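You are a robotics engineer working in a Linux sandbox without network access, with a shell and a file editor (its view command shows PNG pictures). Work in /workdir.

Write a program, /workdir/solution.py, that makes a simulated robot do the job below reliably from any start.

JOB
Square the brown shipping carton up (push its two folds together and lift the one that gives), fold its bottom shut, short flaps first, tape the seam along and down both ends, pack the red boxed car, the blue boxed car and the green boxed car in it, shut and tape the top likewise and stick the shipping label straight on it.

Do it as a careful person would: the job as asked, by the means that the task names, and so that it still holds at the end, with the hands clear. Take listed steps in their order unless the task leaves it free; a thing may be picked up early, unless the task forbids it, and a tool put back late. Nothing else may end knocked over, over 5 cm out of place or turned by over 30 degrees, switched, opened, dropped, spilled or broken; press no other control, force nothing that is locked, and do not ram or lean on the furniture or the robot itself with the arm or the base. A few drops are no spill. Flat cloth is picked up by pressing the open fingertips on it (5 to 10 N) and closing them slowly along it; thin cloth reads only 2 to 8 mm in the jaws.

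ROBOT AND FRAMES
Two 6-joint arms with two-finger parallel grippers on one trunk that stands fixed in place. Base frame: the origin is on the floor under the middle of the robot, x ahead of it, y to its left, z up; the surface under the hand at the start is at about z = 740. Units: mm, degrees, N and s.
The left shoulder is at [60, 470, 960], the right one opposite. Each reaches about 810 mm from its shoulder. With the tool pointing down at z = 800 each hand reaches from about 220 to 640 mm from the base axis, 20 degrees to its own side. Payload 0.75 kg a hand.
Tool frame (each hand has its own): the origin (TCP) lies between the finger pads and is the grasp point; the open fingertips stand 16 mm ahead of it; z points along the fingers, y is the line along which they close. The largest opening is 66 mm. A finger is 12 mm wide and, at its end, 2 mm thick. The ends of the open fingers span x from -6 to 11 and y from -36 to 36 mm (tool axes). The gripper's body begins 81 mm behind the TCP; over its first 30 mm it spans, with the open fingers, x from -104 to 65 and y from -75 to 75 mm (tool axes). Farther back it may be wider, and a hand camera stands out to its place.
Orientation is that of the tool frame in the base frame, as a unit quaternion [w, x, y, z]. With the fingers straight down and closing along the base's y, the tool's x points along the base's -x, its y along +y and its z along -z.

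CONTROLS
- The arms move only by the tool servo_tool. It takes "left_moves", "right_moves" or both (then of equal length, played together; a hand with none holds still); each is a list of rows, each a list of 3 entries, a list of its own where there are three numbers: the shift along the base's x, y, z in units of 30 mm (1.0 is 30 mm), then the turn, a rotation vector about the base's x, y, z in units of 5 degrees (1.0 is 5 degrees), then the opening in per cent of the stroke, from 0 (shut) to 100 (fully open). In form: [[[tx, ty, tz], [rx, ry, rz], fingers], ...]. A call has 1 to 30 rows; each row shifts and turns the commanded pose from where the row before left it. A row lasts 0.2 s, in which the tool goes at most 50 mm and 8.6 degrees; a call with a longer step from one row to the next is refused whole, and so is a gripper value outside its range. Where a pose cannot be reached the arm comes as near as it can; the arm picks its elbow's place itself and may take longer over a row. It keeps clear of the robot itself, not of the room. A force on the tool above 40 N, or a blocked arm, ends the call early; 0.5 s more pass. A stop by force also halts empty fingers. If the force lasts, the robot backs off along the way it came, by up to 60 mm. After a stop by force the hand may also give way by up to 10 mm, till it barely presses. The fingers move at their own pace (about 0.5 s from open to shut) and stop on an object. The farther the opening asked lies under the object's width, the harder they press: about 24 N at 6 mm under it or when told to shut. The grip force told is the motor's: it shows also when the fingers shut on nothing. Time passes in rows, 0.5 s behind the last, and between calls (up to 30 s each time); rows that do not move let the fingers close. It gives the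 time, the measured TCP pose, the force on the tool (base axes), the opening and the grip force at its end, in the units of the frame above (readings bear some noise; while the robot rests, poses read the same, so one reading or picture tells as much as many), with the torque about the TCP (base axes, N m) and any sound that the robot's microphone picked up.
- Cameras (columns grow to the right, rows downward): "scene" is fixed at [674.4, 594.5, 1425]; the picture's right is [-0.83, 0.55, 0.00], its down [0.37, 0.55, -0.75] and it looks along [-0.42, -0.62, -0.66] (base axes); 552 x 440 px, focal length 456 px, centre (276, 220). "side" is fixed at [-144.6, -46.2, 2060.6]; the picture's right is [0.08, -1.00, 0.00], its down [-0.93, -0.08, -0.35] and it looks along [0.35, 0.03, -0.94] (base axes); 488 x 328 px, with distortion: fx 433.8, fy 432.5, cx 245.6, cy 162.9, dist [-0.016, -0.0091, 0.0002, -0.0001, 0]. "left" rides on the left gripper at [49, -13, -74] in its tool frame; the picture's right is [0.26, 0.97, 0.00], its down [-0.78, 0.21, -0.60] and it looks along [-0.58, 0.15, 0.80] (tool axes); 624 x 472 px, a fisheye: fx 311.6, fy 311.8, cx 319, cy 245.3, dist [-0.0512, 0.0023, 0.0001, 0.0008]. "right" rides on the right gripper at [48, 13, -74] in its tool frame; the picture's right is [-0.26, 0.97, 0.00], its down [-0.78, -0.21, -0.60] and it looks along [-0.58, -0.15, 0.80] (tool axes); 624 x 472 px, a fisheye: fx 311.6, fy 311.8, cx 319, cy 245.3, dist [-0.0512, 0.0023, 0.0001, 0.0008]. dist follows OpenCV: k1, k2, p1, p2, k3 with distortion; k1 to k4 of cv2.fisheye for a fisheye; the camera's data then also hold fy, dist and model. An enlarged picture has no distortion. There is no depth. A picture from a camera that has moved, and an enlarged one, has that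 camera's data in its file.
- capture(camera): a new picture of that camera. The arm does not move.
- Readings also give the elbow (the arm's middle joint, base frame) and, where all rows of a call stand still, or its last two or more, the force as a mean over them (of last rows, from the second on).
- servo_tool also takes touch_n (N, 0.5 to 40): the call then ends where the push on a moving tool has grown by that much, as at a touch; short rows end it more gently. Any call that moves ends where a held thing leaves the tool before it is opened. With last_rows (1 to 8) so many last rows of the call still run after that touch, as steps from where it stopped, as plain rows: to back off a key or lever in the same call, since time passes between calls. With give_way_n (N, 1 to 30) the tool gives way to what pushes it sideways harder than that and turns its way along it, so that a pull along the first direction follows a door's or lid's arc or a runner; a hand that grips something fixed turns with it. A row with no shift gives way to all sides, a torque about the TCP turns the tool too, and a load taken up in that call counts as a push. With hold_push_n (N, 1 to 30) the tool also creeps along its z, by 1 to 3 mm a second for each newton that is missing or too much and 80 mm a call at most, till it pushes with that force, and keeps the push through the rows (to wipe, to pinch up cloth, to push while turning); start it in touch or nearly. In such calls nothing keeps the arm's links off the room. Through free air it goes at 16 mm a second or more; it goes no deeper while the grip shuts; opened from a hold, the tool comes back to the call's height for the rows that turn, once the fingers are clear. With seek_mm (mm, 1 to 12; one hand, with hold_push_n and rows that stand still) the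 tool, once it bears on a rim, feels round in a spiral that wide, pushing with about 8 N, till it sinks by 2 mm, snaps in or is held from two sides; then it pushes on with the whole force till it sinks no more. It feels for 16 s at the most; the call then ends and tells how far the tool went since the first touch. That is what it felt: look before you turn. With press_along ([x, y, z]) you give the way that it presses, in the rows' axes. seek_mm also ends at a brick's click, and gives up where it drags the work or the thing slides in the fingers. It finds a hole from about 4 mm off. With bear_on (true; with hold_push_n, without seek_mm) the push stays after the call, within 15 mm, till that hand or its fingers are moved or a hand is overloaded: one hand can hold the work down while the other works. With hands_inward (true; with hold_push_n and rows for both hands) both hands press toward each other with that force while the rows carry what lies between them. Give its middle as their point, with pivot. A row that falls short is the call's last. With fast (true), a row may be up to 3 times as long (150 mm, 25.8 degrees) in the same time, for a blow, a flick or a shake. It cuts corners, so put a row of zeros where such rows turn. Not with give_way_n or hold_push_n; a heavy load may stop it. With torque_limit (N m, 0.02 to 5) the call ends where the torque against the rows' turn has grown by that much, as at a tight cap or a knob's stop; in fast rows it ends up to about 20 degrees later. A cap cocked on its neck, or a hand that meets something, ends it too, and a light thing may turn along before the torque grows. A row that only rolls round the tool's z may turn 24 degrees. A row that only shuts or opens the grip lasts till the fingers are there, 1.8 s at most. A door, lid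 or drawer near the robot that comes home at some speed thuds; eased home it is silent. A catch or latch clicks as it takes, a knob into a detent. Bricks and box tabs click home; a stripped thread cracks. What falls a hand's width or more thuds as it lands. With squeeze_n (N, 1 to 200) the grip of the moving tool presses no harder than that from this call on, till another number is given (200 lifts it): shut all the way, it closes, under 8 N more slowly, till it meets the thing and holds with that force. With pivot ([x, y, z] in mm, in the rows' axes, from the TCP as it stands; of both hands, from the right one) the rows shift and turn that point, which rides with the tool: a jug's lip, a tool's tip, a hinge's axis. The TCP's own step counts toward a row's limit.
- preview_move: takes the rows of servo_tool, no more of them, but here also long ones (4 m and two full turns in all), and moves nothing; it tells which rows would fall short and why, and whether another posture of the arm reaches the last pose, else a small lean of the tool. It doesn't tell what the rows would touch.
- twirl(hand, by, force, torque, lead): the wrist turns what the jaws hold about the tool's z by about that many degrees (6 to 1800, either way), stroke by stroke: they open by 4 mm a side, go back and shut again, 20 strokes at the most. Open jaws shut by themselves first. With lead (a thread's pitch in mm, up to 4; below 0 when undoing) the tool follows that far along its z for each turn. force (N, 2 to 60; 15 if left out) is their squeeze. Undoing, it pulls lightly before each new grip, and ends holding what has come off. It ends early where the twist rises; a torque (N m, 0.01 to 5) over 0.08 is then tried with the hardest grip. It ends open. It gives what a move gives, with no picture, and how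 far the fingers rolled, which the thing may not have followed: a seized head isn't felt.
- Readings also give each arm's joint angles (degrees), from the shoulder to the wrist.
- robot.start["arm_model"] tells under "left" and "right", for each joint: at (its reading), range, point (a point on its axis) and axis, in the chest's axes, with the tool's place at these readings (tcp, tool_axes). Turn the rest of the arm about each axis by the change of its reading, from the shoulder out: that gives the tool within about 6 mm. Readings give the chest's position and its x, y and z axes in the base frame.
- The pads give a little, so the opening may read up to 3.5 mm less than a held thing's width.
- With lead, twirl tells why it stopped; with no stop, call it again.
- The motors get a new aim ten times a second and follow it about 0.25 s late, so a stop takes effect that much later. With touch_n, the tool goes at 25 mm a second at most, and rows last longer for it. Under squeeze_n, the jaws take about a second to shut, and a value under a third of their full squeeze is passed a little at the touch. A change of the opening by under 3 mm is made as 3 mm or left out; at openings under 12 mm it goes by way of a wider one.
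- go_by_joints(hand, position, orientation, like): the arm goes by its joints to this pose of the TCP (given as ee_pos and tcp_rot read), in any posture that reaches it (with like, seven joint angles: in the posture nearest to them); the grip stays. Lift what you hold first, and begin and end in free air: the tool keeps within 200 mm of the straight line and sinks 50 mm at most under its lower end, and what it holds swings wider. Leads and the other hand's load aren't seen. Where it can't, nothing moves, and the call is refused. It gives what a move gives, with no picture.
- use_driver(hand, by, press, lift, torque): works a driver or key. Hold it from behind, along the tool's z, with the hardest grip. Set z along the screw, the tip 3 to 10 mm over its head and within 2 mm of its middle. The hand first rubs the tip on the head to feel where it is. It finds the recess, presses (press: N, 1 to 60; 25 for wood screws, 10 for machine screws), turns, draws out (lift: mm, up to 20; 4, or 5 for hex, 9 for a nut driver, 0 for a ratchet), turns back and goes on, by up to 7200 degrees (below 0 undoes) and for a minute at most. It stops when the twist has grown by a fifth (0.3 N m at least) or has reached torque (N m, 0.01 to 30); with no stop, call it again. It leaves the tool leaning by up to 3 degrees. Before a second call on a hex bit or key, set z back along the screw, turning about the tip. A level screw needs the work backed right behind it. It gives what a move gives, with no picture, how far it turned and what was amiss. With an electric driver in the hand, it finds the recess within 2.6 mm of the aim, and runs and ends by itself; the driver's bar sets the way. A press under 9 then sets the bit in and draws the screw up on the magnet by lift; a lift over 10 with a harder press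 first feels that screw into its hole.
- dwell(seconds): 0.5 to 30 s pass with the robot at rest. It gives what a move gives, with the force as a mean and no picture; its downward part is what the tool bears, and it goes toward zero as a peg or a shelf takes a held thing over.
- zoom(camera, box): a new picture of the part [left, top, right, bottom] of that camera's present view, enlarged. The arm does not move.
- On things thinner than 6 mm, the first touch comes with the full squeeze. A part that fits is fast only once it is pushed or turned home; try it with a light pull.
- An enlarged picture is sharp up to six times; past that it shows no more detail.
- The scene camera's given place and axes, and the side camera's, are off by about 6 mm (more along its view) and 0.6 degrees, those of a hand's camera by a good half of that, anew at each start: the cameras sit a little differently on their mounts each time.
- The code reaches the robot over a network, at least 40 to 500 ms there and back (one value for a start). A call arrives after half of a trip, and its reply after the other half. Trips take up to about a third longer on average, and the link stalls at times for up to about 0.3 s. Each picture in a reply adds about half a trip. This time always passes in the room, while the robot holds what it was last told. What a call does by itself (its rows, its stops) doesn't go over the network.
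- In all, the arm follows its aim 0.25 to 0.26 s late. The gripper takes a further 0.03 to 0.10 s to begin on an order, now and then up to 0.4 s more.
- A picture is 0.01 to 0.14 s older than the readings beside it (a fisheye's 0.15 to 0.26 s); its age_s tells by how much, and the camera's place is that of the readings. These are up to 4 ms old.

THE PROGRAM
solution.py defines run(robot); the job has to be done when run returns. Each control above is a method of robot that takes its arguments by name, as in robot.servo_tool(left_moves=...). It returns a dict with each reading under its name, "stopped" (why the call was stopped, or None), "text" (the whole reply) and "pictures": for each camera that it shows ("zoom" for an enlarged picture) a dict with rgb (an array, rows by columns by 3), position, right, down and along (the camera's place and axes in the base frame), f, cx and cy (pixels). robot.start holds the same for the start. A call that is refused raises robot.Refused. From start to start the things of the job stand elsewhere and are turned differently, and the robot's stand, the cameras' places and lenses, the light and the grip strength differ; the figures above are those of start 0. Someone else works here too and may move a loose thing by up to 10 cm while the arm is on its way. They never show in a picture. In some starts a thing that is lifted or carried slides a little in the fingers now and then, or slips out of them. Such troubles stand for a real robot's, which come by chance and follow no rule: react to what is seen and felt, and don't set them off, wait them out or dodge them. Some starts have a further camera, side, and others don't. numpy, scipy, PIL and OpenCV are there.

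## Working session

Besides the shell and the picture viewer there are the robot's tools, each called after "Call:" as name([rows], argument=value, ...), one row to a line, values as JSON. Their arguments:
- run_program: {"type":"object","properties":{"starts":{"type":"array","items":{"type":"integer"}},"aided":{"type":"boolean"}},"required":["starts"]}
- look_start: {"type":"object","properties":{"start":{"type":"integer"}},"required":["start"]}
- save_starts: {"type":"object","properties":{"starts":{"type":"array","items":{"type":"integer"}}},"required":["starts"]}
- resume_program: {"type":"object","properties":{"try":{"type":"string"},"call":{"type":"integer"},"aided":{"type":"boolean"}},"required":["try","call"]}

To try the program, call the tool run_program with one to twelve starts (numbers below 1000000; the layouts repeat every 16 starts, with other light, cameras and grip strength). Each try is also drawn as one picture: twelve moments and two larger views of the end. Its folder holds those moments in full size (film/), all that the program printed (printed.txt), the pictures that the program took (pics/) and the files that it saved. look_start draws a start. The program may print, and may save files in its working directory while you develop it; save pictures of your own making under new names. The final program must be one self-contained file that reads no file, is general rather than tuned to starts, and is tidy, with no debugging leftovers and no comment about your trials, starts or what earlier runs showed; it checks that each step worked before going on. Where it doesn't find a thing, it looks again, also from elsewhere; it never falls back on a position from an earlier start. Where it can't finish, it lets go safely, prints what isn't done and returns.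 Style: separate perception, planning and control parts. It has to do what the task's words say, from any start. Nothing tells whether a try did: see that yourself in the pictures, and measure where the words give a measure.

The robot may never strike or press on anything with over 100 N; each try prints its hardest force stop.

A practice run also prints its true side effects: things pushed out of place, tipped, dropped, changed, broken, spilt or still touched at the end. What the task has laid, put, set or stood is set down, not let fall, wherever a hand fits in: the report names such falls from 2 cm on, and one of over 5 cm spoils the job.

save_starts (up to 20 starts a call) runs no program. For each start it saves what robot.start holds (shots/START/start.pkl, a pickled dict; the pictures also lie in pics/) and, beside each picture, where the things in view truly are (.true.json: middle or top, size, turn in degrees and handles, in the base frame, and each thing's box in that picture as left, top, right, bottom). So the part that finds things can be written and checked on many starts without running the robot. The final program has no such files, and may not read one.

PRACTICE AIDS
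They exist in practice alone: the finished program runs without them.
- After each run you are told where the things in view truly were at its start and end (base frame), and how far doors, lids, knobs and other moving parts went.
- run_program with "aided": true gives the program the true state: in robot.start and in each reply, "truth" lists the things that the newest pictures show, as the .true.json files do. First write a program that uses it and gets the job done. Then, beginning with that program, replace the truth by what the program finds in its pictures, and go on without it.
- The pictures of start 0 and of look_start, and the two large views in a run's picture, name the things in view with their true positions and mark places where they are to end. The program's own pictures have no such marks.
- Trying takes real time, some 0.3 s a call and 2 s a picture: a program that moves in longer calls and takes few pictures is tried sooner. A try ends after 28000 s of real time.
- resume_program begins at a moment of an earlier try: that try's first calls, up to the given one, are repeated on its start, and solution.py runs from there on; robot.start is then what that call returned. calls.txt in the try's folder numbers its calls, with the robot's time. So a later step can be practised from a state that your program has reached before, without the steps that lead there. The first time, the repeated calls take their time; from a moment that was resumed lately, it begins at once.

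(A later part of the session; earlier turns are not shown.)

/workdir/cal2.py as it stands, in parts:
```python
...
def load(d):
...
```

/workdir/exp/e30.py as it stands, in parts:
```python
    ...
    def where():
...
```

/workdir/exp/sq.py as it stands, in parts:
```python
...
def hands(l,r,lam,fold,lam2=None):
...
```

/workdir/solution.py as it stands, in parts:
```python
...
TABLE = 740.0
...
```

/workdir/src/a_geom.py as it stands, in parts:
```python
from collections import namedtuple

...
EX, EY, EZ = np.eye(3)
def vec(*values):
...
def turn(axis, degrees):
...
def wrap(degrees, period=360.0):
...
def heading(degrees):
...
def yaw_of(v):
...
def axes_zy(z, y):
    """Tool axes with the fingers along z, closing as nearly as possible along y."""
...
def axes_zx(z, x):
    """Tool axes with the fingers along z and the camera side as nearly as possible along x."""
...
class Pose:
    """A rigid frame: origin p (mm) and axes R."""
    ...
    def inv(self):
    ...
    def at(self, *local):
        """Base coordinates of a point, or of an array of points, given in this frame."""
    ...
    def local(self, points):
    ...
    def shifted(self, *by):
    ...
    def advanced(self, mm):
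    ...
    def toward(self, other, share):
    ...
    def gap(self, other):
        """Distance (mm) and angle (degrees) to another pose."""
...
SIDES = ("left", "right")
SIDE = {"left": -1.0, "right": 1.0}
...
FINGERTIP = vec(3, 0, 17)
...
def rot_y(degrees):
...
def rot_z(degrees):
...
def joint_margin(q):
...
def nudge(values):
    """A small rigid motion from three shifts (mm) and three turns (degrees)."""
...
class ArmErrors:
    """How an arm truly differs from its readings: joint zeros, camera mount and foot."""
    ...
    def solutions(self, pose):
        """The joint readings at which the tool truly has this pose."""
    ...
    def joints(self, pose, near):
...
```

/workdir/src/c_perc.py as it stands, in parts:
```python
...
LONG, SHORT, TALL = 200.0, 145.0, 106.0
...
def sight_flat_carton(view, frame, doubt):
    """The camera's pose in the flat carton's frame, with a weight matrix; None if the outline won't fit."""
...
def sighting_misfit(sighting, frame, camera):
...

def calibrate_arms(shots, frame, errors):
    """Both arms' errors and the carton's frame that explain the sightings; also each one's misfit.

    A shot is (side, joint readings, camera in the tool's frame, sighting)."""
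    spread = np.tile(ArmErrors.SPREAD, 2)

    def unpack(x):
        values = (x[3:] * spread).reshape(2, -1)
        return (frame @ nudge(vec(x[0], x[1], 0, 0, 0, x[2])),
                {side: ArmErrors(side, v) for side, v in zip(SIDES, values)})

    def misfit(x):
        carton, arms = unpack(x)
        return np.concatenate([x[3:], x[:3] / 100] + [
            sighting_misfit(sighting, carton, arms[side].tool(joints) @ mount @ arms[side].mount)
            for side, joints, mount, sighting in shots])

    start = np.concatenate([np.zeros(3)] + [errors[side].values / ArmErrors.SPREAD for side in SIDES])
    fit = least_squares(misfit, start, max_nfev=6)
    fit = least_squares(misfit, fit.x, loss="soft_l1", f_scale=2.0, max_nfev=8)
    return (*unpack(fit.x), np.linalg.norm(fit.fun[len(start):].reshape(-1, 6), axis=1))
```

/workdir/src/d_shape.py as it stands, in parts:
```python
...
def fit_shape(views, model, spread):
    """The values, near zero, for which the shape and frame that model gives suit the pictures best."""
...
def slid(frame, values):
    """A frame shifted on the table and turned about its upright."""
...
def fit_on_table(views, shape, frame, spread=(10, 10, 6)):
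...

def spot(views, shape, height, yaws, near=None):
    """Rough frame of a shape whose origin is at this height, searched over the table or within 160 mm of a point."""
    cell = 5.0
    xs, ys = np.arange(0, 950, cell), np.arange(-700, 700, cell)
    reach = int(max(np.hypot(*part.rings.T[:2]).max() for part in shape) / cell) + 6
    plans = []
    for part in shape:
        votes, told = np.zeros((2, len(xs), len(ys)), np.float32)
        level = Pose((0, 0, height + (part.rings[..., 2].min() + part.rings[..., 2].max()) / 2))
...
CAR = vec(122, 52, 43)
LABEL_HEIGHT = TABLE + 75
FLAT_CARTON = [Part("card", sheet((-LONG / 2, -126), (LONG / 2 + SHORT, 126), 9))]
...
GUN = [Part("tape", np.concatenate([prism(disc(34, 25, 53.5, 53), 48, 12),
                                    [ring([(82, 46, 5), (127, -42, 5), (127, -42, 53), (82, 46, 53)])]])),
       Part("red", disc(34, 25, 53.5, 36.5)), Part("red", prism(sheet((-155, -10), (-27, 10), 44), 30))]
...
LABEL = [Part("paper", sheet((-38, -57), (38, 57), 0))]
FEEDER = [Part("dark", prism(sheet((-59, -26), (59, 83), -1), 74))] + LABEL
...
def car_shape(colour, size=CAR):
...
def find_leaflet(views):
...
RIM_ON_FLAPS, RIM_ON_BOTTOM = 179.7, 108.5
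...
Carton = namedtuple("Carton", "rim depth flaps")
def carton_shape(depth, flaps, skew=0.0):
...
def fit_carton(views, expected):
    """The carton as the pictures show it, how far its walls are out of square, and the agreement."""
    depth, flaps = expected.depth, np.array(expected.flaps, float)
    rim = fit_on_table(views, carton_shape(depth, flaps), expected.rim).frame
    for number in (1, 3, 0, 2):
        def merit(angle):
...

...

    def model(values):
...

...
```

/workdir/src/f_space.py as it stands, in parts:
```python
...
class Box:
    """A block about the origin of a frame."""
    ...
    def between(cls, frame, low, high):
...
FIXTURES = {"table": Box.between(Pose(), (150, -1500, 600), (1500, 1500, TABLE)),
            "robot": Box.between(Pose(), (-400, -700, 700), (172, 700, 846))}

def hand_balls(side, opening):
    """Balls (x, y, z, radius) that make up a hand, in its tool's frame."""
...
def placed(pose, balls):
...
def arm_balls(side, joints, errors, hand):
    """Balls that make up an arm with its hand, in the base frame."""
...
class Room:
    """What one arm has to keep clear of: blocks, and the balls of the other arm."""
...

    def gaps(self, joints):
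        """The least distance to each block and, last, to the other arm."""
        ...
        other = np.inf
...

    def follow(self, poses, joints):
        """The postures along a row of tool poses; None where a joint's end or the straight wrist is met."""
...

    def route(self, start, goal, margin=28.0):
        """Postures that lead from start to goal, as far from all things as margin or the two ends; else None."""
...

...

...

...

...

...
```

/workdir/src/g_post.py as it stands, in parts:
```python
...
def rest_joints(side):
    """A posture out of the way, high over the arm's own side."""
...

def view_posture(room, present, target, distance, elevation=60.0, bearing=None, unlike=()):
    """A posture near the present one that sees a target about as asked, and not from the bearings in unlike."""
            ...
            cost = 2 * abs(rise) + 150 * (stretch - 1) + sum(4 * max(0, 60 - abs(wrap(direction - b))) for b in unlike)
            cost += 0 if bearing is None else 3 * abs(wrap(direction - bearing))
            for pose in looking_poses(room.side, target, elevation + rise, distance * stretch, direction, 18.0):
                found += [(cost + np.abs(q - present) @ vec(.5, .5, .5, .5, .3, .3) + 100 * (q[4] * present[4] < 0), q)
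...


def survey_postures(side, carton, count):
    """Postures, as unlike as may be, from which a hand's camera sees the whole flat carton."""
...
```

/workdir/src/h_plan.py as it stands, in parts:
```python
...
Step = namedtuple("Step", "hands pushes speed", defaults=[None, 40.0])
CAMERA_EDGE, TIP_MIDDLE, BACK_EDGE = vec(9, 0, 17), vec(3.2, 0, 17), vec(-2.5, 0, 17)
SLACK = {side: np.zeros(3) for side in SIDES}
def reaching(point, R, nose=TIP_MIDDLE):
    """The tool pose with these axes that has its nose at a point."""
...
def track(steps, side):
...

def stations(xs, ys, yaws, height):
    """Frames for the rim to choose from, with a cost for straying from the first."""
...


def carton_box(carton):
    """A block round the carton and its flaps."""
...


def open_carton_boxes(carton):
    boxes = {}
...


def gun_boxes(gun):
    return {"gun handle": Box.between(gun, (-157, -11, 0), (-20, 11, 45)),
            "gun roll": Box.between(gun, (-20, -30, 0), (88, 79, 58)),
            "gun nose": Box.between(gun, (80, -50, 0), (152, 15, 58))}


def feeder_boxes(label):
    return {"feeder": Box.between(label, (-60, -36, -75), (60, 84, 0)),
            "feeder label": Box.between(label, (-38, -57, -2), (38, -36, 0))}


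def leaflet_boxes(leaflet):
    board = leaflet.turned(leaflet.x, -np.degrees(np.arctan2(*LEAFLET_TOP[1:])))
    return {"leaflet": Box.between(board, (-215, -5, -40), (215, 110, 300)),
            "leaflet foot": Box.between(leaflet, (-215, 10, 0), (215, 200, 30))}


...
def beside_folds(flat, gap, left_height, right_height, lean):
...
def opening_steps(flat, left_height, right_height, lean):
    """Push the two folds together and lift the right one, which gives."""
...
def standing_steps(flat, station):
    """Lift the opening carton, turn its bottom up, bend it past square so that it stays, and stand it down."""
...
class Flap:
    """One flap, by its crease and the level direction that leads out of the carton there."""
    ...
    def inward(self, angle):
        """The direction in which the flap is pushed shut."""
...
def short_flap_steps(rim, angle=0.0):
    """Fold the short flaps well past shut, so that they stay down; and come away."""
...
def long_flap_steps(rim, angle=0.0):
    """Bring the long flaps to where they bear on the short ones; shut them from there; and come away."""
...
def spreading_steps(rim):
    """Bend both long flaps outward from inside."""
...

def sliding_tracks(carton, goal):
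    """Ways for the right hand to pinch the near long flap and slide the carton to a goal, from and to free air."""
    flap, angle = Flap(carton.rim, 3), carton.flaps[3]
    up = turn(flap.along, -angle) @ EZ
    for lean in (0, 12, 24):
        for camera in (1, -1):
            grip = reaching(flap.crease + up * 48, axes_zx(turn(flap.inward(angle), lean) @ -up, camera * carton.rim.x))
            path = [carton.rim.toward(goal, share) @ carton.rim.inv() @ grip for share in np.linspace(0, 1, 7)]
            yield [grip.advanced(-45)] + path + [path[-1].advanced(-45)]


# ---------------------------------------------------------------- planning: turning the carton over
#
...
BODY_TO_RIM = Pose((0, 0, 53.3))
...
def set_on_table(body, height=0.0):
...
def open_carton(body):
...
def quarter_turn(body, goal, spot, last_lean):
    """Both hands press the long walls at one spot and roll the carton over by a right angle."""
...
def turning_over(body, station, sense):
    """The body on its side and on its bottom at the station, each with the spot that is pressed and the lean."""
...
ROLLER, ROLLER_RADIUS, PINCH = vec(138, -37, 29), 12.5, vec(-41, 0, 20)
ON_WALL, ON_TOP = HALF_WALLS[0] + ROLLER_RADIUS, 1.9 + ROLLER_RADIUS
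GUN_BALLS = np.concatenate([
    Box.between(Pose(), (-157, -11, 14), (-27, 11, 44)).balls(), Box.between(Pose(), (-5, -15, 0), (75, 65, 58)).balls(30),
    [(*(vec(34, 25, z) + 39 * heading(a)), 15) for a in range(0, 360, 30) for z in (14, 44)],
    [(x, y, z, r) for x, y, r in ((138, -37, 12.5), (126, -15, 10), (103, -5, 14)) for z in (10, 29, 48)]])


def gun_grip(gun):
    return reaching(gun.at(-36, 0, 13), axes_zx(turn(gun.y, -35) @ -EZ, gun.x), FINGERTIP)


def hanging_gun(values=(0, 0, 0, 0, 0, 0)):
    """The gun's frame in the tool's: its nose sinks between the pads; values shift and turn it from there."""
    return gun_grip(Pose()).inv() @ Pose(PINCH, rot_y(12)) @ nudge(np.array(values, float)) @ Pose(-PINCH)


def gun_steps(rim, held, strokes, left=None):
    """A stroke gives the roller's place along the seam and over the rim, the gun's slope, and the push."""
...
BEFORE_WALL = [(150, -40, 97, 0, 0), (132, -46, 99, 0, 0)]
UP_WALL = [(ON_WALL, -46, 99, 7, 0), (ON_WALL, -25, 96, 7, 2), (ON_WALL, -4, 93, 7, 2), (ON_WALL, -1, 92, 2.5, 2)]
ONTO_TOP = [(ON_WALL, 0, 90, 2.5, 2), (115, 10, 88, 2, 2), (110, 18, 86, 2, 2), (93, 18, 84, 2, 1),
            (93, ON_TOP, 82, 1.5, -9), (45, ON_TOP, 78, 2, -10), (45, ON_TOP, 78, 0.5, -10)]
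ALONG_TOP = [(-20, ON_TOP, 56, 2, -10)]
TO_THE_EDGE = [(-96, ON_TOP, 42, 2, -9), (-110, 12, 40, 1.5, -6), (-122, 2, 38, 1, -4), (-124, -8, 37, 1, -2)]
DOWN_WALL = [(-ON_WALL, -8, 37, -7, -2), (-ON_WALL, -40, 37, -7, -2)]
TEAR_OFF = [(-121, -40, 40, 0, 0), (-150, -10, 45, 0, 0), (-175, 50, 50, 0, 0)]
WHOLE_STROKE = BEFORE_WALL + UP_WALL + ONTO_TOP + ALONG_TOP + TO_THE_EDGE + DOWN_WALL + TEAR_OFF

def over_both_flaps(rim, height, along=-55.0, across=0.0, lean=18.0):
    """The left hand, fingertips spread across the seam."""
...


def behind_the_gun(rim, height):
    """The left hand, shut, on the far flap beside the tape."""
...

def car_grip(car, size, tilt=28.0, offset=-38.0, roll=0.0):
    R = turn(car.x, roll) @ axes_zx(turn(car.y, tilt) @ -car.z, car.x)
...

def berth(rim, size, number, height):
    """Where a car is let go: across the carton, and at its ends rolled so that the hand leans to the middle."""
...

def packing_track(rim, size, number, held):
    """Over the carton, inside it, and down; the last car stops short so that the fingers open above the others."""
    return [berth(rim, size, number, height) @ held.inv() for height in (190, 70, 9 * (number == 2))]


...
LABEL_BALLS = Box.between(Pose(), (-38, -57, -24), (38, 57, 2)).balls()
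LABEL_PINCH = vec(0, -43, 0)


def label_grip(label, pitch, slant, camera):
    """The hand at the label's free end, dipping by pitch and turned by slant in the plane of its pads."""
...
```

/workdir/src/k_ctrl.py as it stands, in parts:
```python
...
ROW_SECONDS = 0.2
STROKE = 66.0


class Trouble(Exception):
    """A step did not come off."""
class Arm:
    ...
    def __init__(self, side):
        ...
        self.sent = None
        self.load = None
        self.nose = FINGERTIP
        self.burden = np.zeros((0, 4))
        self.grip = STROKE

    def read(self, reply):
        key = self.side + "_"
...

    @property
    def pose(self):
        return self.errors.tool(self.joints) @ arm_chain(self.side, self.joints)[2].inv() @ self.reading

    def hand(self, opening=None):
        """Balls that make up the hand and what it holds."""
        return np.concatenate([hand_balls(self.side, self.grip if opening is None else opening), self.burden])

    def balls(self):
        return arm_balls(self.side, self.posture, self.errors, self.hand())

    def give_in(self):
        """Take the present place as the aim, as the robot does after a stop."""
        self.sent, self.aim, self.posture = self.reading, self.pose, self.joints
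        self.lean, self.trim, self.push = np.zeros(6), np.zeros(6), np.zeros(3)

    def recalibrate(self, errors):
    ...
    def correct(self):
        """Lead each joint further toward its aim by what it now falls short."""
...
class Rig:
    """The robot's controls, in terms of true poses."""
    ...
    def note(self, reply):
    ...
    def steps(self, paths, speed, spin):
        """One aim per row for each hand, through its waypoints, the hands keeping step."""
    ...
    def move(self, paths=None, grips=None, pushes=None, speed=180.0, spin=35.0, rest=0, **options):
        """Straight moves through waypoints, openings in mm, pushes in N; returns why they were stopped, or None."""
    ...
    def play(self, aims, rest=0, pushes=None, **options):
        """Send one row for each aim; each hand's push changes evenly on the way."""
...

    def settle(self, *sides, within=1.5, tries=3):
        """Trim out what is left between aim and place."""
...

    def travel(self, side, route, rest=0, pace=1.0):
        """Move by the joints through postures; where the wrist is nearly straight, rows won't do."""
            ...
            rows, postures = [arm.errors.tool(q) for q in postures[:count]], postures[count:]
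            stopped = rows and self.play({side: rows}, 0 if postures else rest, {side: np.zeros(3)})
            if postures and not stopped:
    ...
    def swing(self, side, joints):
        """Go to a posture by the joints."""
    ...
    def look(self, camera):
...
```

```bash
cd /workdir && python3 - <<'E'
import re
p='src/k_ctrl.py'; s=open(p).read()
s=s.replace('''    def hand(self, opening=None):
        """Balls that make up the hand and what it holds."""
        return np.concatenate([hand_balls(self.side, self.grip if opening is None else opening), self.burden])
''','''    @property
    def tip(self):
        return self.pose.at(self.nose)

    def lag(self):
        """From where the nose is to where it is meant to be."""
        return self.aim.at(self.nose) - self.tip

    def hand(self, opening=None):
        """Balls that make up the hand and what it holds."""
        return np.concatenate([hand_balls(self.side, self.grip if opening is None else opening), self.burden])

    def hold(self, balls=NOTHING, load=None, nose=TIP_MIDDLE):
        """Note what the hand holds: its balls, its mass and middle, and the point that does the pushing."""
        self.burden, self.load, self.nose = balls, load, nose
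''')
s=s.replace('''        self.load = None
        self.nose = FINGERTIP
        self.burden = np.zeros((0, 4))
        self.grip = STROKE
''','''        self.grip = STROKE
        self.hold()
''')
s=s.replace('''STROKE = 66.0
''','''STROKE = 66.0
NOTHING = np.zeros((0, 4))
''')
a=s.index('    def settle('); b=s.index('    def travel(')
s=s[:a]+'''    def perform(self, steps, lag=30.0):
        """Run steps one by one; a stop, or a hand that stays far behind its aim, is trouble."""
        for step in steps:
            stopped = self.move(step.hands, pushes=step.pushes, speed=step.speed, spin=22, rest=1)
            if stopped:
                raise Trouble(stopped)
            if any(np.linalg.norm(self.arms[side].lag()) > lag for side in step.hands):
                raise Trouble("a hand strayed from its way")

    def grip(self, side, opening):
        """Work the fingers; returns the opening that they come to."""
        self.move(grips={side: opening}, rest=3)
        return self.arms[side].opening

    def dwell(self, seconds):
        self.note(self.robot.dwell(seconds=seconds))

    def settle(self, *sides, within=1.5):
        """Trim out what is left between aim and place, in free air."""
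        for _ in range(3):
            astray = [arm for arm in map(self.arms.get, sides) if max(arm.aim.gap(arm.pose)) > within]
            if not astray:
                return
            for arm in astray:
                arm.correct()
            self.play({arm.side: [arm.aim] for arm in astray}, rest=1)

    def back_off(self, *sides, by=45.0):
        """End all pushing and draw hands back, against their fingers' direction and a little upward."""
        self.move({side: self.arms[side].pose for side in sides}, pushes={side: np.zeros(3) for side in sides}, rest=1)
        ways = {side: [arm.aim.shifted(by * way) for way in (0.4 * EZ - arm.aim.z, 0.7 * EZ - 0.4 * arm.aim.z, EZ)
                       if self.room(side).follow([arm.aim.shifted(by * way)], arm.posture)]
                for side, arm in self.arms.items() if side in sides}
        if any(ways.values()):
            self.move({side: way[0] for side, way in ways.items() if way}, speed=70, rest=1)

    def room(self, side, without=(), hand=None, alone=False):
        """What an arm has to keep clear of, leaving out the things whose names begin as given."""
        arm, other = self.arms[side], self.arms[SIDES[side == "left"]]
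        boxes = {name: box for name, box in {**FIXTURES, **self.things}.items() if not name.startswith(tuple(without))}
        return Room(side, arm.errors, arm.hand() if hand is None else hand, boxes, None if alone else other.balls())

    def best_posture(self, side, poses, without=(), hand=None):
        return self.room(side, without, hand, alone=True).best_posture(poses, self.arms[side].posture)

    def ease(self, steps, grips, without=("carton",)):
        """The room (mm) that the hands, so far open, have on these steps."""
        return min(self.best_posture(side, track(steps, side), without, self.arms[side].hand(grip))[1]
                   for side, grip in grips.items())

    def begin(self, steps, grips, without=("carton",), pace=1.0):
        """Bring each hand to the start of the steps, in the posture from which it follows them best."""
        postures = {side: self.best_posture(side, track(steps, side), without, self.arms[side].hand(grip))[0]
                    for side, grip in grips.items()}
        if any(posture is None for posture in postures.values()):
            raise Trouble("it is out of reach")
        for number, side in enumerate(grips):
            if number == 0:
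                self.make_way(side, postures[side])
            self.go(side, postures[side], grips[side], pace)
        self.settle(*grips)

    def make_way(self, side, posture):
        """Park the other arm if it is idle and stands where this one is to go."""
        other = self.arms[SIDES[side == "left"]]
        if not other.push.any() and not len(other.burden) and self.room(side).gaps(posture)[-1] < 45:
            self.park(other.side)

    def park(self, *sides):
        for side in sides:
            self.go(side, rest_joints(side))

    def go(self, side, posture, grip=None, pace=1.0):
        """Take an arm round all known things to a posture."""
        arm = self.arms[side]
        if np.abs(posture - arm.posture).max() < 0.05 and grip in (None, arm.grip):
            return
        route = self.room(side, hand=arm.hand(max(grip or 0, arm.grip))).route(arm.posture, posture)
        if route is None:
            raise Trouble(f"the {side} arm finds no way")
        arm.grip = arm.grip if grip is None else grip
        stopped = self.travel(side, route, pace)
        if not stopped and np.linalg.norm(arm.lag()) > 20:
            stopped = self.swing(side, posture)
        if stopped:
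            raise Trouble(f"the {side} arm was stopped on its way: {stopped}")

'''+s[b:]
s=s.replace("def travel(self, side, route, rest=0, pace=1.0)","def travel(self, side, route, pace=1.0)").replace("0 if postures else rest,","0 if postures else 2,")
open(p,'w').write(s)

p='src/f_space.py'; s=open(p).read()
s=s.replace('''            "robot": Box.between(Pose(), (-400, -700, 700), (172, 700, 846))}''','''            "robot": Box.between(Pose(), (-400, -700, 700), (172, 700, 846)),
            "table's left end": Box.between(Pose(), (150, 600, 700), (1500, 1500, TABLE + 75)),
            "table's right end": Box.between(Pose(), (150, -1500, 700), (1500, -500, TABLE + 75))}''')
s=s.replace('''"table's left end"''','''"left end"''').replace('''"table's right end"''','''"right end"''')
a=s.index('    def gaps('); b=s.index('    def follow(')
s=s[:a]+'''    def block_gaps(self, balls):
        beyond = np.abs((balls[:, :3] - self.middles) @ self.axes) - self.halves
        outside = np.sqrt((np.maximum(beyond, 0) ** 2).sum(-1)) + np.minimum(beyond.max(-1), 0)
        return (outside - balls[:, 3]).min(1)

    def gaps(self, joints):
        """The least distance to each block and, last, to the other arm."""
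        own, other = arm_balls(self.side, joints, self.errors, self.hand), np.inf
        if self.balls is not None:
            other = (cdist(own[:, :3], self.balls[:, :3]) - own[:, 3:] - self.balls[:, 3]).min()
        return np.append(self.block_gaps(own), other)

'''+s[b:]
s=s.replace('''    def route(self''','''    def best_posture(self, poses, present):
        """The posture at the first of these poses from which the arm follows them best, and the room it then has."""
        poses = [a.toward(b, share) for a, b in zip(poses, poses[1:] + poses[-1:])
                 for share in np.arange(0, 1, 1 / np.ceil(max(np.divide(a.gap(b), (40, 15))) + 1e-6))]
        best = (None, -np.inf)
        for first in self.errors.solutions(poses[0]):
            postures = self.follow(poses, first)
            if postures:
                score = min(min(self.gaps(q).min(), 2 * joint_margin(q), q[2] - 20, 2 * abs(q[4]) - 10, 30)
                            for q in postures)
                score -= np.abs(first - present).sum() / 200 + 10 * (first[4] < 0)
                best = max(best, (first, score), key=lambda pair: pair[1])
        return best

    def route(self''')
open(p,'w').write(s)

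p='src/h_plan.py'; s=open(p).read()
s=s.replace("Pose(PINCH, rot_y(12))","Pose(PINCH, rot_y(19))")
s=s.replace('''def stations(''','''def choose(options, merit, enough=22.0):
    """Of (option, cost) pairs, the option whose merit less its cost is greatest; and that merit."""
    best, most = (None, -np.inf), -np.inf
    for option, cost in sorted(options, key=lambda pair: pair[1]):
        if enough - cost <= most:
            break
        value = min(merit(option), enough)
        if value - cost > most:
            best, most = (option, value), value - cost
    return best


def stations(''')
open(p,'w').write(s)
E
grep -n "FINGERTIP\|moved_camera" src/*.py | cut -c1-140
```

```text
src/a_geom.py:121:FINGERTIP = vec(3, 0, 17)
src/c_perc.py:141:def moved_camera(pose, values):
src/c_perc.py:151:        pose, scale = moved_camera(camera, values), max(0.5, reach / 6.5)
src/c_perc.py:161:            across = ((view.pixels(points, moved_camera(camera, x)) - found[good]) * normals[good]).sum(1)
src/c_perc.py:171:    return moved_camera(camera, values), weight
src/h_plan.py:255:    return reaching(gun.at(-36, 0, 13), axes_zx(turn(gun.y, -35) @ -EZ, gun.x), FINGERTIP)
src/k_ctrl.py:105:        self.sent = moved_camera(self.sent, np.append(shift, spun))
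```

```bash
cd /workdir && python3 - <<'E'
p='src/h_plan.py'; s=open(p).read()
a=s.index('def open_carton_boxes'); b=s.index('def gun_boxes')
s=s[:a]+'''def flat_box(flat):
    return Box.between(flat, (-LONG / 2, -127, 0), (LONG / 2 + SHORT, 127, 13))


def car_boxes(car):
    return {"box": Box(car, CAR)}


'''+s[b:]
s=s.replace('"gun handle"','"handle"').replace('"gun roll"','"roll"').replace('"gun nose"','"nose"').replace('"feeder": Box','"body": Box').replace('"feeder label"','"label"').replace('"leaflet": Box','"board": Box').replace('"leaflet foot"','"foot"')
s=s.replace('''def choose(''','''def one_hand(side, poses, push=None, speed=60.0):
    return [Step({side: pose}, None if push is None else {side: push}, speed) for pose in poses]


def taking_steps(side, place, grip):
    """Up to a thing, round it and up with it; a grip is the first two of these poses in the thing's frame."""
    before, at = (place @ pose for pose in grip)
    return one_hand(side, [before, at, at.shifted(0, 0, 100)])


def choose(''')
s=s.replace('''def carton_box(carton):''','''def facing(carton, direction):
    """The same carton, with the seam counted from the end that suits a direction."""
    if carton.rim.x @ direction >= 0:
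        return carton
    return Carton(carton.rim @ Pose(R=rot_z(180)), carton.depth, np.roll(carton.flaps, 2))


def with_flaps(carton, long, angle):
    return carton._replace(flaps=np.where(np.arange(4) % 2 == long, angle, carton.flaps))


def carton_box(carton):''')
s=s.replace('''def sliding_tracks(carton, goal):
    """Ways for the right hand to pinch the near long flap and slide the carton to a goal, from and to free air."""
    flap, angle = Flap(carton.rim, 3), carton.flaps[3]
    up = turn(flap.along, -angle) @ EZ
    for lean in (0, 12, 24):
        for camera in (1, -1):
            grip = reaching(flap.crease + up * 48, axes_zx(turn(flap.inward(angle), lean) @ -up, camera * carton.rim.x))
            path = [carton.rim.toward(goal, share) @ carton.rim.inv() @ grip for share in np.linspace(0, 1, 7)]
            yield [grip.advanced(-45)] + path + [path[-1].advanced(-45)]
''','''FLAP_PINCHES = [((lean, camera), abs(lean - 12) / 6) for lean in (0, 12, 24) for camera in (1, -1)]


def sliding_steps(carton, goal, lean, camera):
    """The right hand pinches the near long flap and slides the carton to a goal, from and to free air."""
    flap, angle = Flap(carton.rim, 3), carton.flaps[3]
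    up = turn(flap.along, -angle) @ EZ
    grip = reaching(flap.crease + up * 48, axes_zx(turn(flap.inward(angle), lean) @ -up, camera * carton.rim.x))
    path = [carton.rim.toward(goal, share) @ carton.rim.inv() @ grip for share in np.linspace(0, 1, 5)]
    return one_hand("right", [grip.advanced(-50)] + path + [path[-1].advanced(-50)])
''')
s=s.replace('''def gun_grip(gun):
    return reaching(gun.at(-36, 0, 13), axes_zx(turn(gun.y, -35) @ -EZ, gun.x), FINGERTIP)


def hanging_gun(values=(0, 0, 0, 0, 0, 0)):
    """The gun's frame in the tool's: its nose sinks between the pads; values shift and turn it from there."""
    return gun_grip(Pose()).inv() @ Pose(PINCH, rot_y(19)) @ nudge(np.array(values, float)) @ Pose(-PINCH)
''','''GUN_GRIP = reaching(vec(-35, 0, 13), axes_zx(rot_y(-35) @ -EZ, EX))
# Once lifted, the gun's nose sinks between the pads.
HANGING_GUN = GUN_GRIP.inv() @ Pose(PINCH, rot_y(19)) @ Pose(-PINCH)
''').replace("for z in (10, 29, 48)]])\n\n\nGUN_GRIP","for z in (10, 29, 48)]])\nGUN_GRIP")
s=s.replace('''def over_both_flaps(rim, height, along=-55.0, across=0.0, lean=18.0):''','''def over_both_flaps(rim, height, along=-55.0, across=0.0, lean=18.0):''')
a=s.index('def car_grip'); b=s.index('def berth')
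s=s[:a]+'''def car_grips():
    """Grips at either end, with the hand upright or rolled a little about the car's length."""
    poses = [(Pose(R=rot_z(end)) @ reaching(vec(-38, 0, CAR[2] / 2 - 19), axes_zx(rot_y(28) @ -EZ, EX))) for end in (0, 180)]
    return [((pose.advanced(-60), pose), 0.0) for pose in poses]


'''.replace(", with the hand upright or rolled a little about the car's length","")+s[b:]
s=s.replace('''def packing_track(rim, size, number, held):
    """Over the carton, inside it, and down; the last car stops short so that the fingers open above the others."""
    return [berth(rim, size, number, height) @ held.inv() for height in (190, 70, 9 * (number == 2))]
''','''def packing_steps(rim, size, number, held):
    """Over the carton, inside it, and down; the last car stops short so that the fingers open above the others."""
    return one_hand("left", [berth(rim, size, number, height) @ held.inv() for height in (195, 70, 9 * (number == 2))])
''')
a=s.index('def label_grip')
s=s[:a]+'''def label_hand(pitch, slant, camera):
    """The hand at the label's free end, dipping by pitch and turned by slant in the plane of its pads."""
    plane = turn(EX, -pitch)
    return reaching(LABEL_PINCH, axes_zy(plane @ heading(90 - slant), -camera * plane[:, 2]))


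def label_grips(slant, camera):
    poses = {pitch: label_hand(pitch, slant, camera) for pitch in (33, 26, 42)}
    return [((pose.shifted(0, -40, 0), pose), abs(pitch - 33) / 3) for pitch, pose in poses.items()]


def label_seat(rim, across):
    """Where the label goes: lengthwise on one long flap, between the seam and the edge."""
    return rim @ Pose((0, across, 2.2), rot_z(90))


def laying_steps(seat, held, pitch=17.0):
    """The hanging far edge touches first; the hand then sinks and draws back, which unrolls the label."""
    touch, poses = 100 * np.sin(np.radians(pitch + LABEL_DROOP)), []
    for height in (touch + 45, touch + 12, 0.8 * touch, 0.5 * touch, 12):
        pinch = seat.at(0, 57 - np.sqrt(100 ** 2 - min(height, touch) ** 2), height)
        R = turn(seat.x, -pitch) @ seat.R
        poses.append(Pose(pinch - R @ LABEL_PINCH, R) @ held.inv())
    return one_hand("right", poses, speed=30)


def on_label(rim, seat, along, height):
    place = rim.local(seat.at(0, along, height))
    return over_both_flaps(rim, place[2], place[0], place[1], 25.0)
'''
s=s.replace("LABEL_PINCH = vec(0, -43, 0)","LABEL_PINCH, LABEL_DROOP = vec(0, -43, 0), 12.0")
open(p,'w').write(s)

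p='src/a_geom.py'; s=open(p).read(); s=s.replace("FINGERTIP = vec(3, 0, 17)\n",""); open(p,'w').write(s)

p='src/d_shape.py'; s=open(p).read()
s=s.replace('''def spot(views''','''def fit_held(views, shape, frame, pivot, spread):
    """Fit a thing that may have shifted and turned about a point of its own; a spread of 0 rules that motion out."""
    free = np.eye(6)[np.flatnonzero(spread)]
    return fit_shape(views, lambda values: (shape, frame @ Pose(pivot) @ nudge(values @ free) @ Pose(-pivot)),
                     free @ spread)


def spot(views''')
s=s.replace("rim = fit_on_table(views, carton_shape(depth, flaps), expected.rim).frame","rim = fit_on_table(views, carton_shape(depth, flaps), expected.rim, (25, 25, 8)).frame")
open(p,'w').write(s)

p='src/k_ctrl.py'; s=open(p).read()
s=s.replace("hand_balls(self.side, self.grip if opening is None else opening), self.burden])","hand_balls(self.side, opening), self.burden])").replace('''        """Balls that make up the hand and what it holds."""
''','''        """Balls that make up the hand and what it holds."""
        opening = max(self.grip, self.opening) if opening is None else opening
''').replace("hand=arm.hand(max(grip or 0, arm.grip))","hand=arm.hand(max(grip or 0, arm.grip, arm.opening))")
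open(p,'w').write(s)
E
cat > src/m_look.py <<'E'


# ---------------------------------------------------------------- looking: what stands where

Thing = namedtuple("Thing", "shape height yaws side distance boxes")
CARS = {f"{colour} car": colour for colour in ("red", "blue", "green")}
THINGS = {"gun": Thing(GUN, TABLE, range(0, 360, 8), "right", 280, gun_boxes),
          "feeder": Thing(FEEDER, LABEL_HEIGHT, range(-160, -19, 8), "right", 200, feeder_boxes),
          **{name: Thing(car_shape(colour), TABLE + CAR[2] / 2, range(0, 180, 10), "left", 200, car_boxes)
             for name, colour in CARS.items()}}
SURE = 0.42


def within(a, b, mm, degrees):
    return bool(np.all(np.less(a.gap(b), (mm, degrees))))


class Watch:
    """Keeps track of the things on the table by looking at them, and tells the rig what is in its way."""

    def __init__(self, rig):
        self.rig = rig
        self.places = {}
        self.flat = self.carton = self.former = None
        self.skew = 0.0
        start = [rig.view(camera, picture) for camera, picture in rig.robot.start["pictures"].items()]
        self.fixed = [view.camera for view in start if view.camera not in SIDES]
        self.views = start

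    def note(self, name, frame, boxes=None):
        self.places[name] = frame
        self.rig.things.update({f"{name} {part}": box for part, box in (boxes or THINGS[name].boxes)(frame).items()})

    def forget(self, name):
        self.rig.things = {key: box for key, box in self.rig.things.items() if not key.startswith(name)}

    def look_from(self, side, target, distance, elevation=60.0, unlike=()):
        """A picture of a target by a hand's camera, from another bearing than the pictures in unlike; [] if none."""
        rig, bearings = self.rig, [yaw_of(view.pose.p - target) for view in unlike]
        posture = view_posture(rig.room(side), rig.arms[side].posture, target, distance, elevation, bearings)
        if posture is None:
            return []
        rig.go(side, posture)
        return [rig.look(side)]

    def overview(self):
        """Pictures of the whole table, by the fixed cameras and by each empty hand from high up."""
        views = []
        for side, arm in self.rig.arms.items():
            if not len(arm.burden):
                for across in (60, 330):
                    views += self.look_from(side, vec(450, -across * SIDE[side], TABLE), 380, 70)
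                self.rig.park(side)
        return views + [self.rig.look(camera) for camera in self.fixed]

    def survey(self):
        """Find the flat carton, calibrate both arms on it, and spot all other things."""
        rig = self.rig
        for side in SIDES:
            rig.swing(side, rest_joints(side))
        for attempt in range(3):
            self.views = (self.overview() if attempt else self.views) + [rig.look(camera) for camera in self.fixed]
            self.note_flat(spot(self.views, FLAT_CARTON, TABLE, range(-135, -44, 5)))
            if self.calibrate():
                break
        else:
            raise Trouble("the flat carton is not found")
        self.note("leaflet", find_leaflet(self.views[2::2]).frame, leaflet_boxes)
        for name, thing in THINGS.items():
            self.note(name, spot(self.views, thing.shape, thing.height, thing.yaws))

    def calibrate(self):
        """Sight the flat carton from many postures; true if enough of the sightings agree."""
        rig, flat, shots = self.rig, self.flat, []
        errors = {side: ArmErrors(side) for side in SIDES}
        for side, arm in rig.arms.items():
            known = len(shots)
            for posture in survey_postures(side, flat, 9):
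                rig.travel(side, posture)
                view = rig.look(side)
                self.views.append(view)
                sighting = sight_flat_carton(view, flat, 45 if len(shots) < known + 3 else 25)
                if sighting:
                    shots.append((side, view.joints, view.mount, sighting))
                    if len(shots) <= known + 3:
                        flat, errors, _ = calibrate_arms(shots, flat, errors)
                        arm.recalibrate(errors[side])
            rig.travel(side, rest_joints(side))
        if not shots:
            return False
        flat, errors, misfits = calibrate_arms(shots, flat, errors)
        agreeing = [shot[0] for shot, misfit in zip(shots, misfits) if misfit < 6]
        if min(map(agreeing.count, SIDES)) < 6:
            errors = {side: ArmErrors(side) for side in SIDES}
        for side, arm in rig.arms.items():
            arm.recalibrate(errors[side])
        for view in self.views:
            if view.camera in SIDES:
                view.pose = errors[view.camera].camera(view)
        self.note_flat(flat)
        return min(map(agreeing.count, SIDES)) >= 6

    def note_flat(self, flat):
        self.flat, self.carton = flat, None
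        self.rig.things["carton"] = flat_box(flat)

    def flat_stayed(self):
        """Whether the flat carton lies where it did, as the hands see it from where they are."""
        fit = fit_on_table([self.rig.look(side) for side in SIDES], FLAT_CARTON, self.flat)
        return fit.agreement > SURE and within(fit.frame, self.flat, 9, 3)

    def find_flat(self):
        """Find the flat carton anew; true if it is there."""
        middle, views = self.flat.at(SHORT / 2, 0, 0), []
        for side in SIDES * 2:
            views += self.look_from(side, middle, 340, 75, views)
            self.rig.park(side)
            rough = fit_on_table(views, FLAT_CARTON, spot(views, FLAT_CARTON, TABLE, range(-135, -44, 5)))
            sightings = [(sight_flat_carton(view, rough.frame, 12), view.pose) for view in views]
            sightings = [pair for pair in sightings if pair[0]]
            if len(sightings) >= 2:
                self.note_flat(place_flat_carton(sightings, rough.frame))
                return True
            middle = rough.frame.at(SHORT / 2, 0, 0) if rough.agreement > SURE else middle
        return False

    def find(self, name):
        """Look at a thing from close by; where it isn't seen, search for it, from elsewhere too."""
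        thing, views = THINGS[name], []
        for attempt in range(6):
            place = self.places[name]
            if attempt == 3:
                views, place = [], spot(self.overview(), thing.shape, thing.height, thing.yaws)
            views += self.look_from(thing.side, place.p, thing.distance * (1 + 0.25 * len(views)), 62, views)
            fit = fit_on_table(views, thing.shape, place)
            if fit.agreement < SURE + 0.1 and views:
                rough = spot(views, thing.shape, thing.height, thing.yaws, place.p)
                fit = max(fit, fit_on_table(views, thing.shape, rough), key=lambda each: each.agreement)
            if fit.agreement > SURE:
                self.note(name, fit.frame)
                if within(fit.frame, place, 40, 180):
                    return fit.frame
        raise Trouble(f"the {name} is not found")

    def stayed(self, name):
        """Whether a thing lies where it did, as the hand that is about to take it sees it."""
        thing = THINGS[name]
        fit = fit_on_table([self.rig.look(thing.side)], thing.shape, self.places[name], (6, 6, 4))
        return fit.agreement > SURE - 0.1 and within(fit.frame, self.places[name], 8, 6)

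    def in_hand(self, side, shape, held, pivot, spread, views):
        """A thing's frame in the tool's, as pictures show it; None if they don't."""
        tool = self.rig.arms[side].pose
        fit = fit_held(views, shape, tool @ held, pivot, spread)
        return tool.inv() @ fit.frame if fit.agreement > SURE - 0.1 else None

    def expect(self, carton):
        """Note what the carton should be like after a step."""
        self.former, self.carton = self.carton, carton
        self.rig.things["carton"] = carton_box(carton)

    def see_carton(self):
        """Look at the carton from two sides, and from more where that leaves doubt."""
        guesses, views = [self.carton], []
        if self.former and not within(self.former.rim, self.carton.rim, 20, 10):
            guesses.append(self.former)
        sides = [side for side, arm in self.rig.arms.items() if not len(arm.burden)]
        for _ in range(3):
            for side in (sides * 2)[:2]:
                views += self.look_from(side, self.carton.rim.at(0, 0, -30), 340, 52, views)
            for guess in guesses:
                carton, self.skew, agreement = fit_carton(views, guess)
                if agreement > SURE + 0.1:
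                    self.expect(carton)
                    self.former = None
                    return
        raise Trouble("the carton is not found as expected")

    def carton_stayed(self, views):
        """Whether the carton stands where it did, by pictures from the hands that are about to touch it."""
        rim, depth, flaps = self.carton
        fit = fit_on_table(views, carton_shape(depth, flaps), rim)
        return fit.agreement > SURE - 0.1 and within(fit.frame, rim, 14, 6)
E
python3 - <<'E'
p='/workdir/src/c_perc.py'; s=open(p).read()
s=s.replace('''def calibrate_arms(''','''def place_flat_carton(sightings, frame):
    """The flat carton's frame that best suits pairs of a sighting and the camera's pose."""
    def misfit(x):
        return np.concatenate([sighting_misfit(sighting, slid(frame, x), camera) for sighting, camera in sightings])

    return slid(frame, least_squares(misfit, np.zeros(3), loss="soft_l1", f_scale=2.0).x)


def calibrate_arms(''')
open(p,'w').write(s)
p='/workdir/src/g_post.py'; s=open(p).read()
s=s.replace("elevation=60.0, bearing=None, unlike=())","elevation, unlike)").replace("            cost += 0 if bearing is None else 3 * abs(wrap(direction - bearing))\n","")
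open(p,'w').write(s)
E
cat > src/p_job.py <<'E'


# ---------------------------------------------------------------- the job

BOTH_HANDS = {"left": 50, "right": 50}
LONG_FLAP_HANDS = {"right": 0, "left": 50}


class Job:
    def __init__(self, robot):
        self.rig = Rig(robot)
        self.watch = Watch(self.rig)
        self.held = self.gun_home = None

    def stages(self):
        return [("finding the things", self.watch.survey),
                ("squaring the carton up", self.square_up),
                ("folding the bottom's short flaps", self.fold_short_flaps),
                ("folding the bottom's long flaps", self.fold_long_flaps),
                ("taping the bottom", self.tape),
                ("turning the carton over", self.turn_over),
                *[(f"packing the {name}", partial(self.pack, name)) for name in CARS],
                ("folding the top's short flaps", self.fold_short_flaps),
                ("folding the top's long flaps", self.fold_long_flaps),
                ("taping the top", self.tape),
                ("sticking the label on", self.stick_label)]

    # ------------------------------------------------------------ what the stages share

    def attempt(self, act, tries=3):
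        """Act, and after trouble get clear and act again."""
        for left in reversed(range(tries)):
            try:
                return act()
            except Trouble:
                if not left:
                    raise
                self.get_clear()

    def achieve(self, act, done, failure):
        """Work on the carton and look at it, till it is as wanted."""
        for _ in range(3):
            try:
                act()
            except Trouble as trouble:
                failure = str(trouble)
                self.get_clear()
            self.watch.see_carton()
            if done(self.watch.carton):
                return
        raise Trouble(failure)

    def get_clear(self):
        """Open the empty hands, note what has been lost, and draw back."""
        for side, arm in self.rig.arms.items():
            if len(arm.burden) and arm.opening < arm.grip + 2:
                arm.hold()
            if not len(arm.burden) and arm.grip < 20:
                self.rig.grip(side, 30)
        self.rig.back_off(*SIDES)

    def clearance(self, *cartons):
        """The least distance from the carton, so placed, to other things."""
        room = self.rig.room("left", ("table", "carton"))
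        return min(room.block_gaps(carton_box(carton).balls(30)).min() for carton in cartons)

    def at_carton(self, plan, grips, nose=TIP_MIDDLE):
        """Bring the hands to the start of the steps that plan gives, and see that the carton is still there."""
        rig, watch = self.rig, self.watch
        for side in grips:
            if not len(rig.arms[side].burden):
                rig.arms[side].nose = nose
        for _ in range(3):
            steps = plan(watch.carton)
            rig.begin(steps, grips)
            if watch.carton_stayed([rig.look(side) for side in grips]):
                return steps
            before = watch.carton
            watch.see_carton()
            if within(watch.carton.rim, before.rim, 8, 3):
                break
        steps = plan(watch.carton)
        rig.begin(steps, grips)
        return steps

    def reach_for(self, name, grips, opening):
        """Put the fingers round a thing, by the best of the grips; returns the steps of taking it."""
        rig, watch, side = self.rig, self.watch, THINGS[name].side
        rig.arms[side].hold()
        place, before = watch.find(name), None
        for _ in range(4):
            grip, _ = choose(grips, lambda each: rig.ease(taking_steps(side, place, each), {side: opening},
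                                                          (name, "table")))
            if grip is None:
                raise Trouble(f"the {name} is out of reach")
            steps = taking_steps(side, place, grip)
            rig.begin(steps, {side: opening}, (name, "table"))
            rig.settle(side, within=1)
            if watch.stayed(name) or before and within(place, before, 5, 3):
                rig.perform(steps[1:2], lag=12)
                rig.settle(side)
                return steps
            place, before = watch.find(name), place
        raise Trouble(f"the {name} does not stay put")

    # ------------------------------------------------------------ squaring

    def square_up(self):
        watch = self.watch
        for _ in range(3):
            try:
                self.open_flat_carton()
                watch.see_carton()
                if abs(watch.skew) < 8:
                    return
            except Trouble:
                self.get_clear()
            if not watch.find_flat():
                break
        raise Trouble("it does not stand square")

    def open_flat_carton(self):
        rig, watch = self.rig, self.watch
        for arm in rig.arms.values():
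            arm.nose = CAMERA_EDGE
        for _ in range(3):
            flat = watch.flat
            lean, _ = choose([(20, 0), (14, 6), (26, 6)], lambda lean: rig.ease(
                opening_steps(flat, 4, 6, lean), BOTH_HANDS, ("carton", "table")))
            rig.begin([Step(beside_folds(flat, 6, height, height, lean)) for height in (50, 4)]
                      + opening_steps(flat, 4, 6, lean), BOTH_HANDS, ("carton", "table"))
            if watch.flat_stayed() or not watch.find_flat():
                break
        station, _ = choose(stations((415, 390, 440), (10, -25, 40, -60), (-105, -92, -116), RIM_ON_FLAPS), lambda rim: min(
            self.clearance(Carton(rim, RIM_ON_FLAPS, np.zeros(4))), rig.ease(short_flap_steps(rim)[0], BOTH_HANDS),
            rig.ease(standing_steps(flat, rim), BOTH_HANDS)))
        if station is None:
            raise Trouble("there is no room for it")
        rig.perform([Step(beside_folds(flat, 6, 25, 25, lean))])
        rig.settle(*SIDES, within=1)
        rig.perform([Step(beside_folds(flat, 6, 4, 4, lean), None, 30),
                     Step(beside_folds(flat, 6, 4, 4, lean), {side: -6 * EZ for side in SIDES})])
        left, right = (flat.local(rig.arms[side].tip)[2] for side in SIDES)
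        if max(left, right) > 11:
            raise Trouble("a hand came down on it")
        rig.perform([Step(beside_folds(flat, 6, left, right + 2.6, lean), SLACK)])
        rig.settle(*SIDES, within=0.6)
        rig.perform(opening_steps(flat, left - 0.5, right + 2.6, lean), lag=22)
        watch.expect(Carton(station, RIM_ON_FLAPS, np.zeros(4)))
        rig.perform(standing_steps(flat, station))

    # ------------------------------------------------------------ folding

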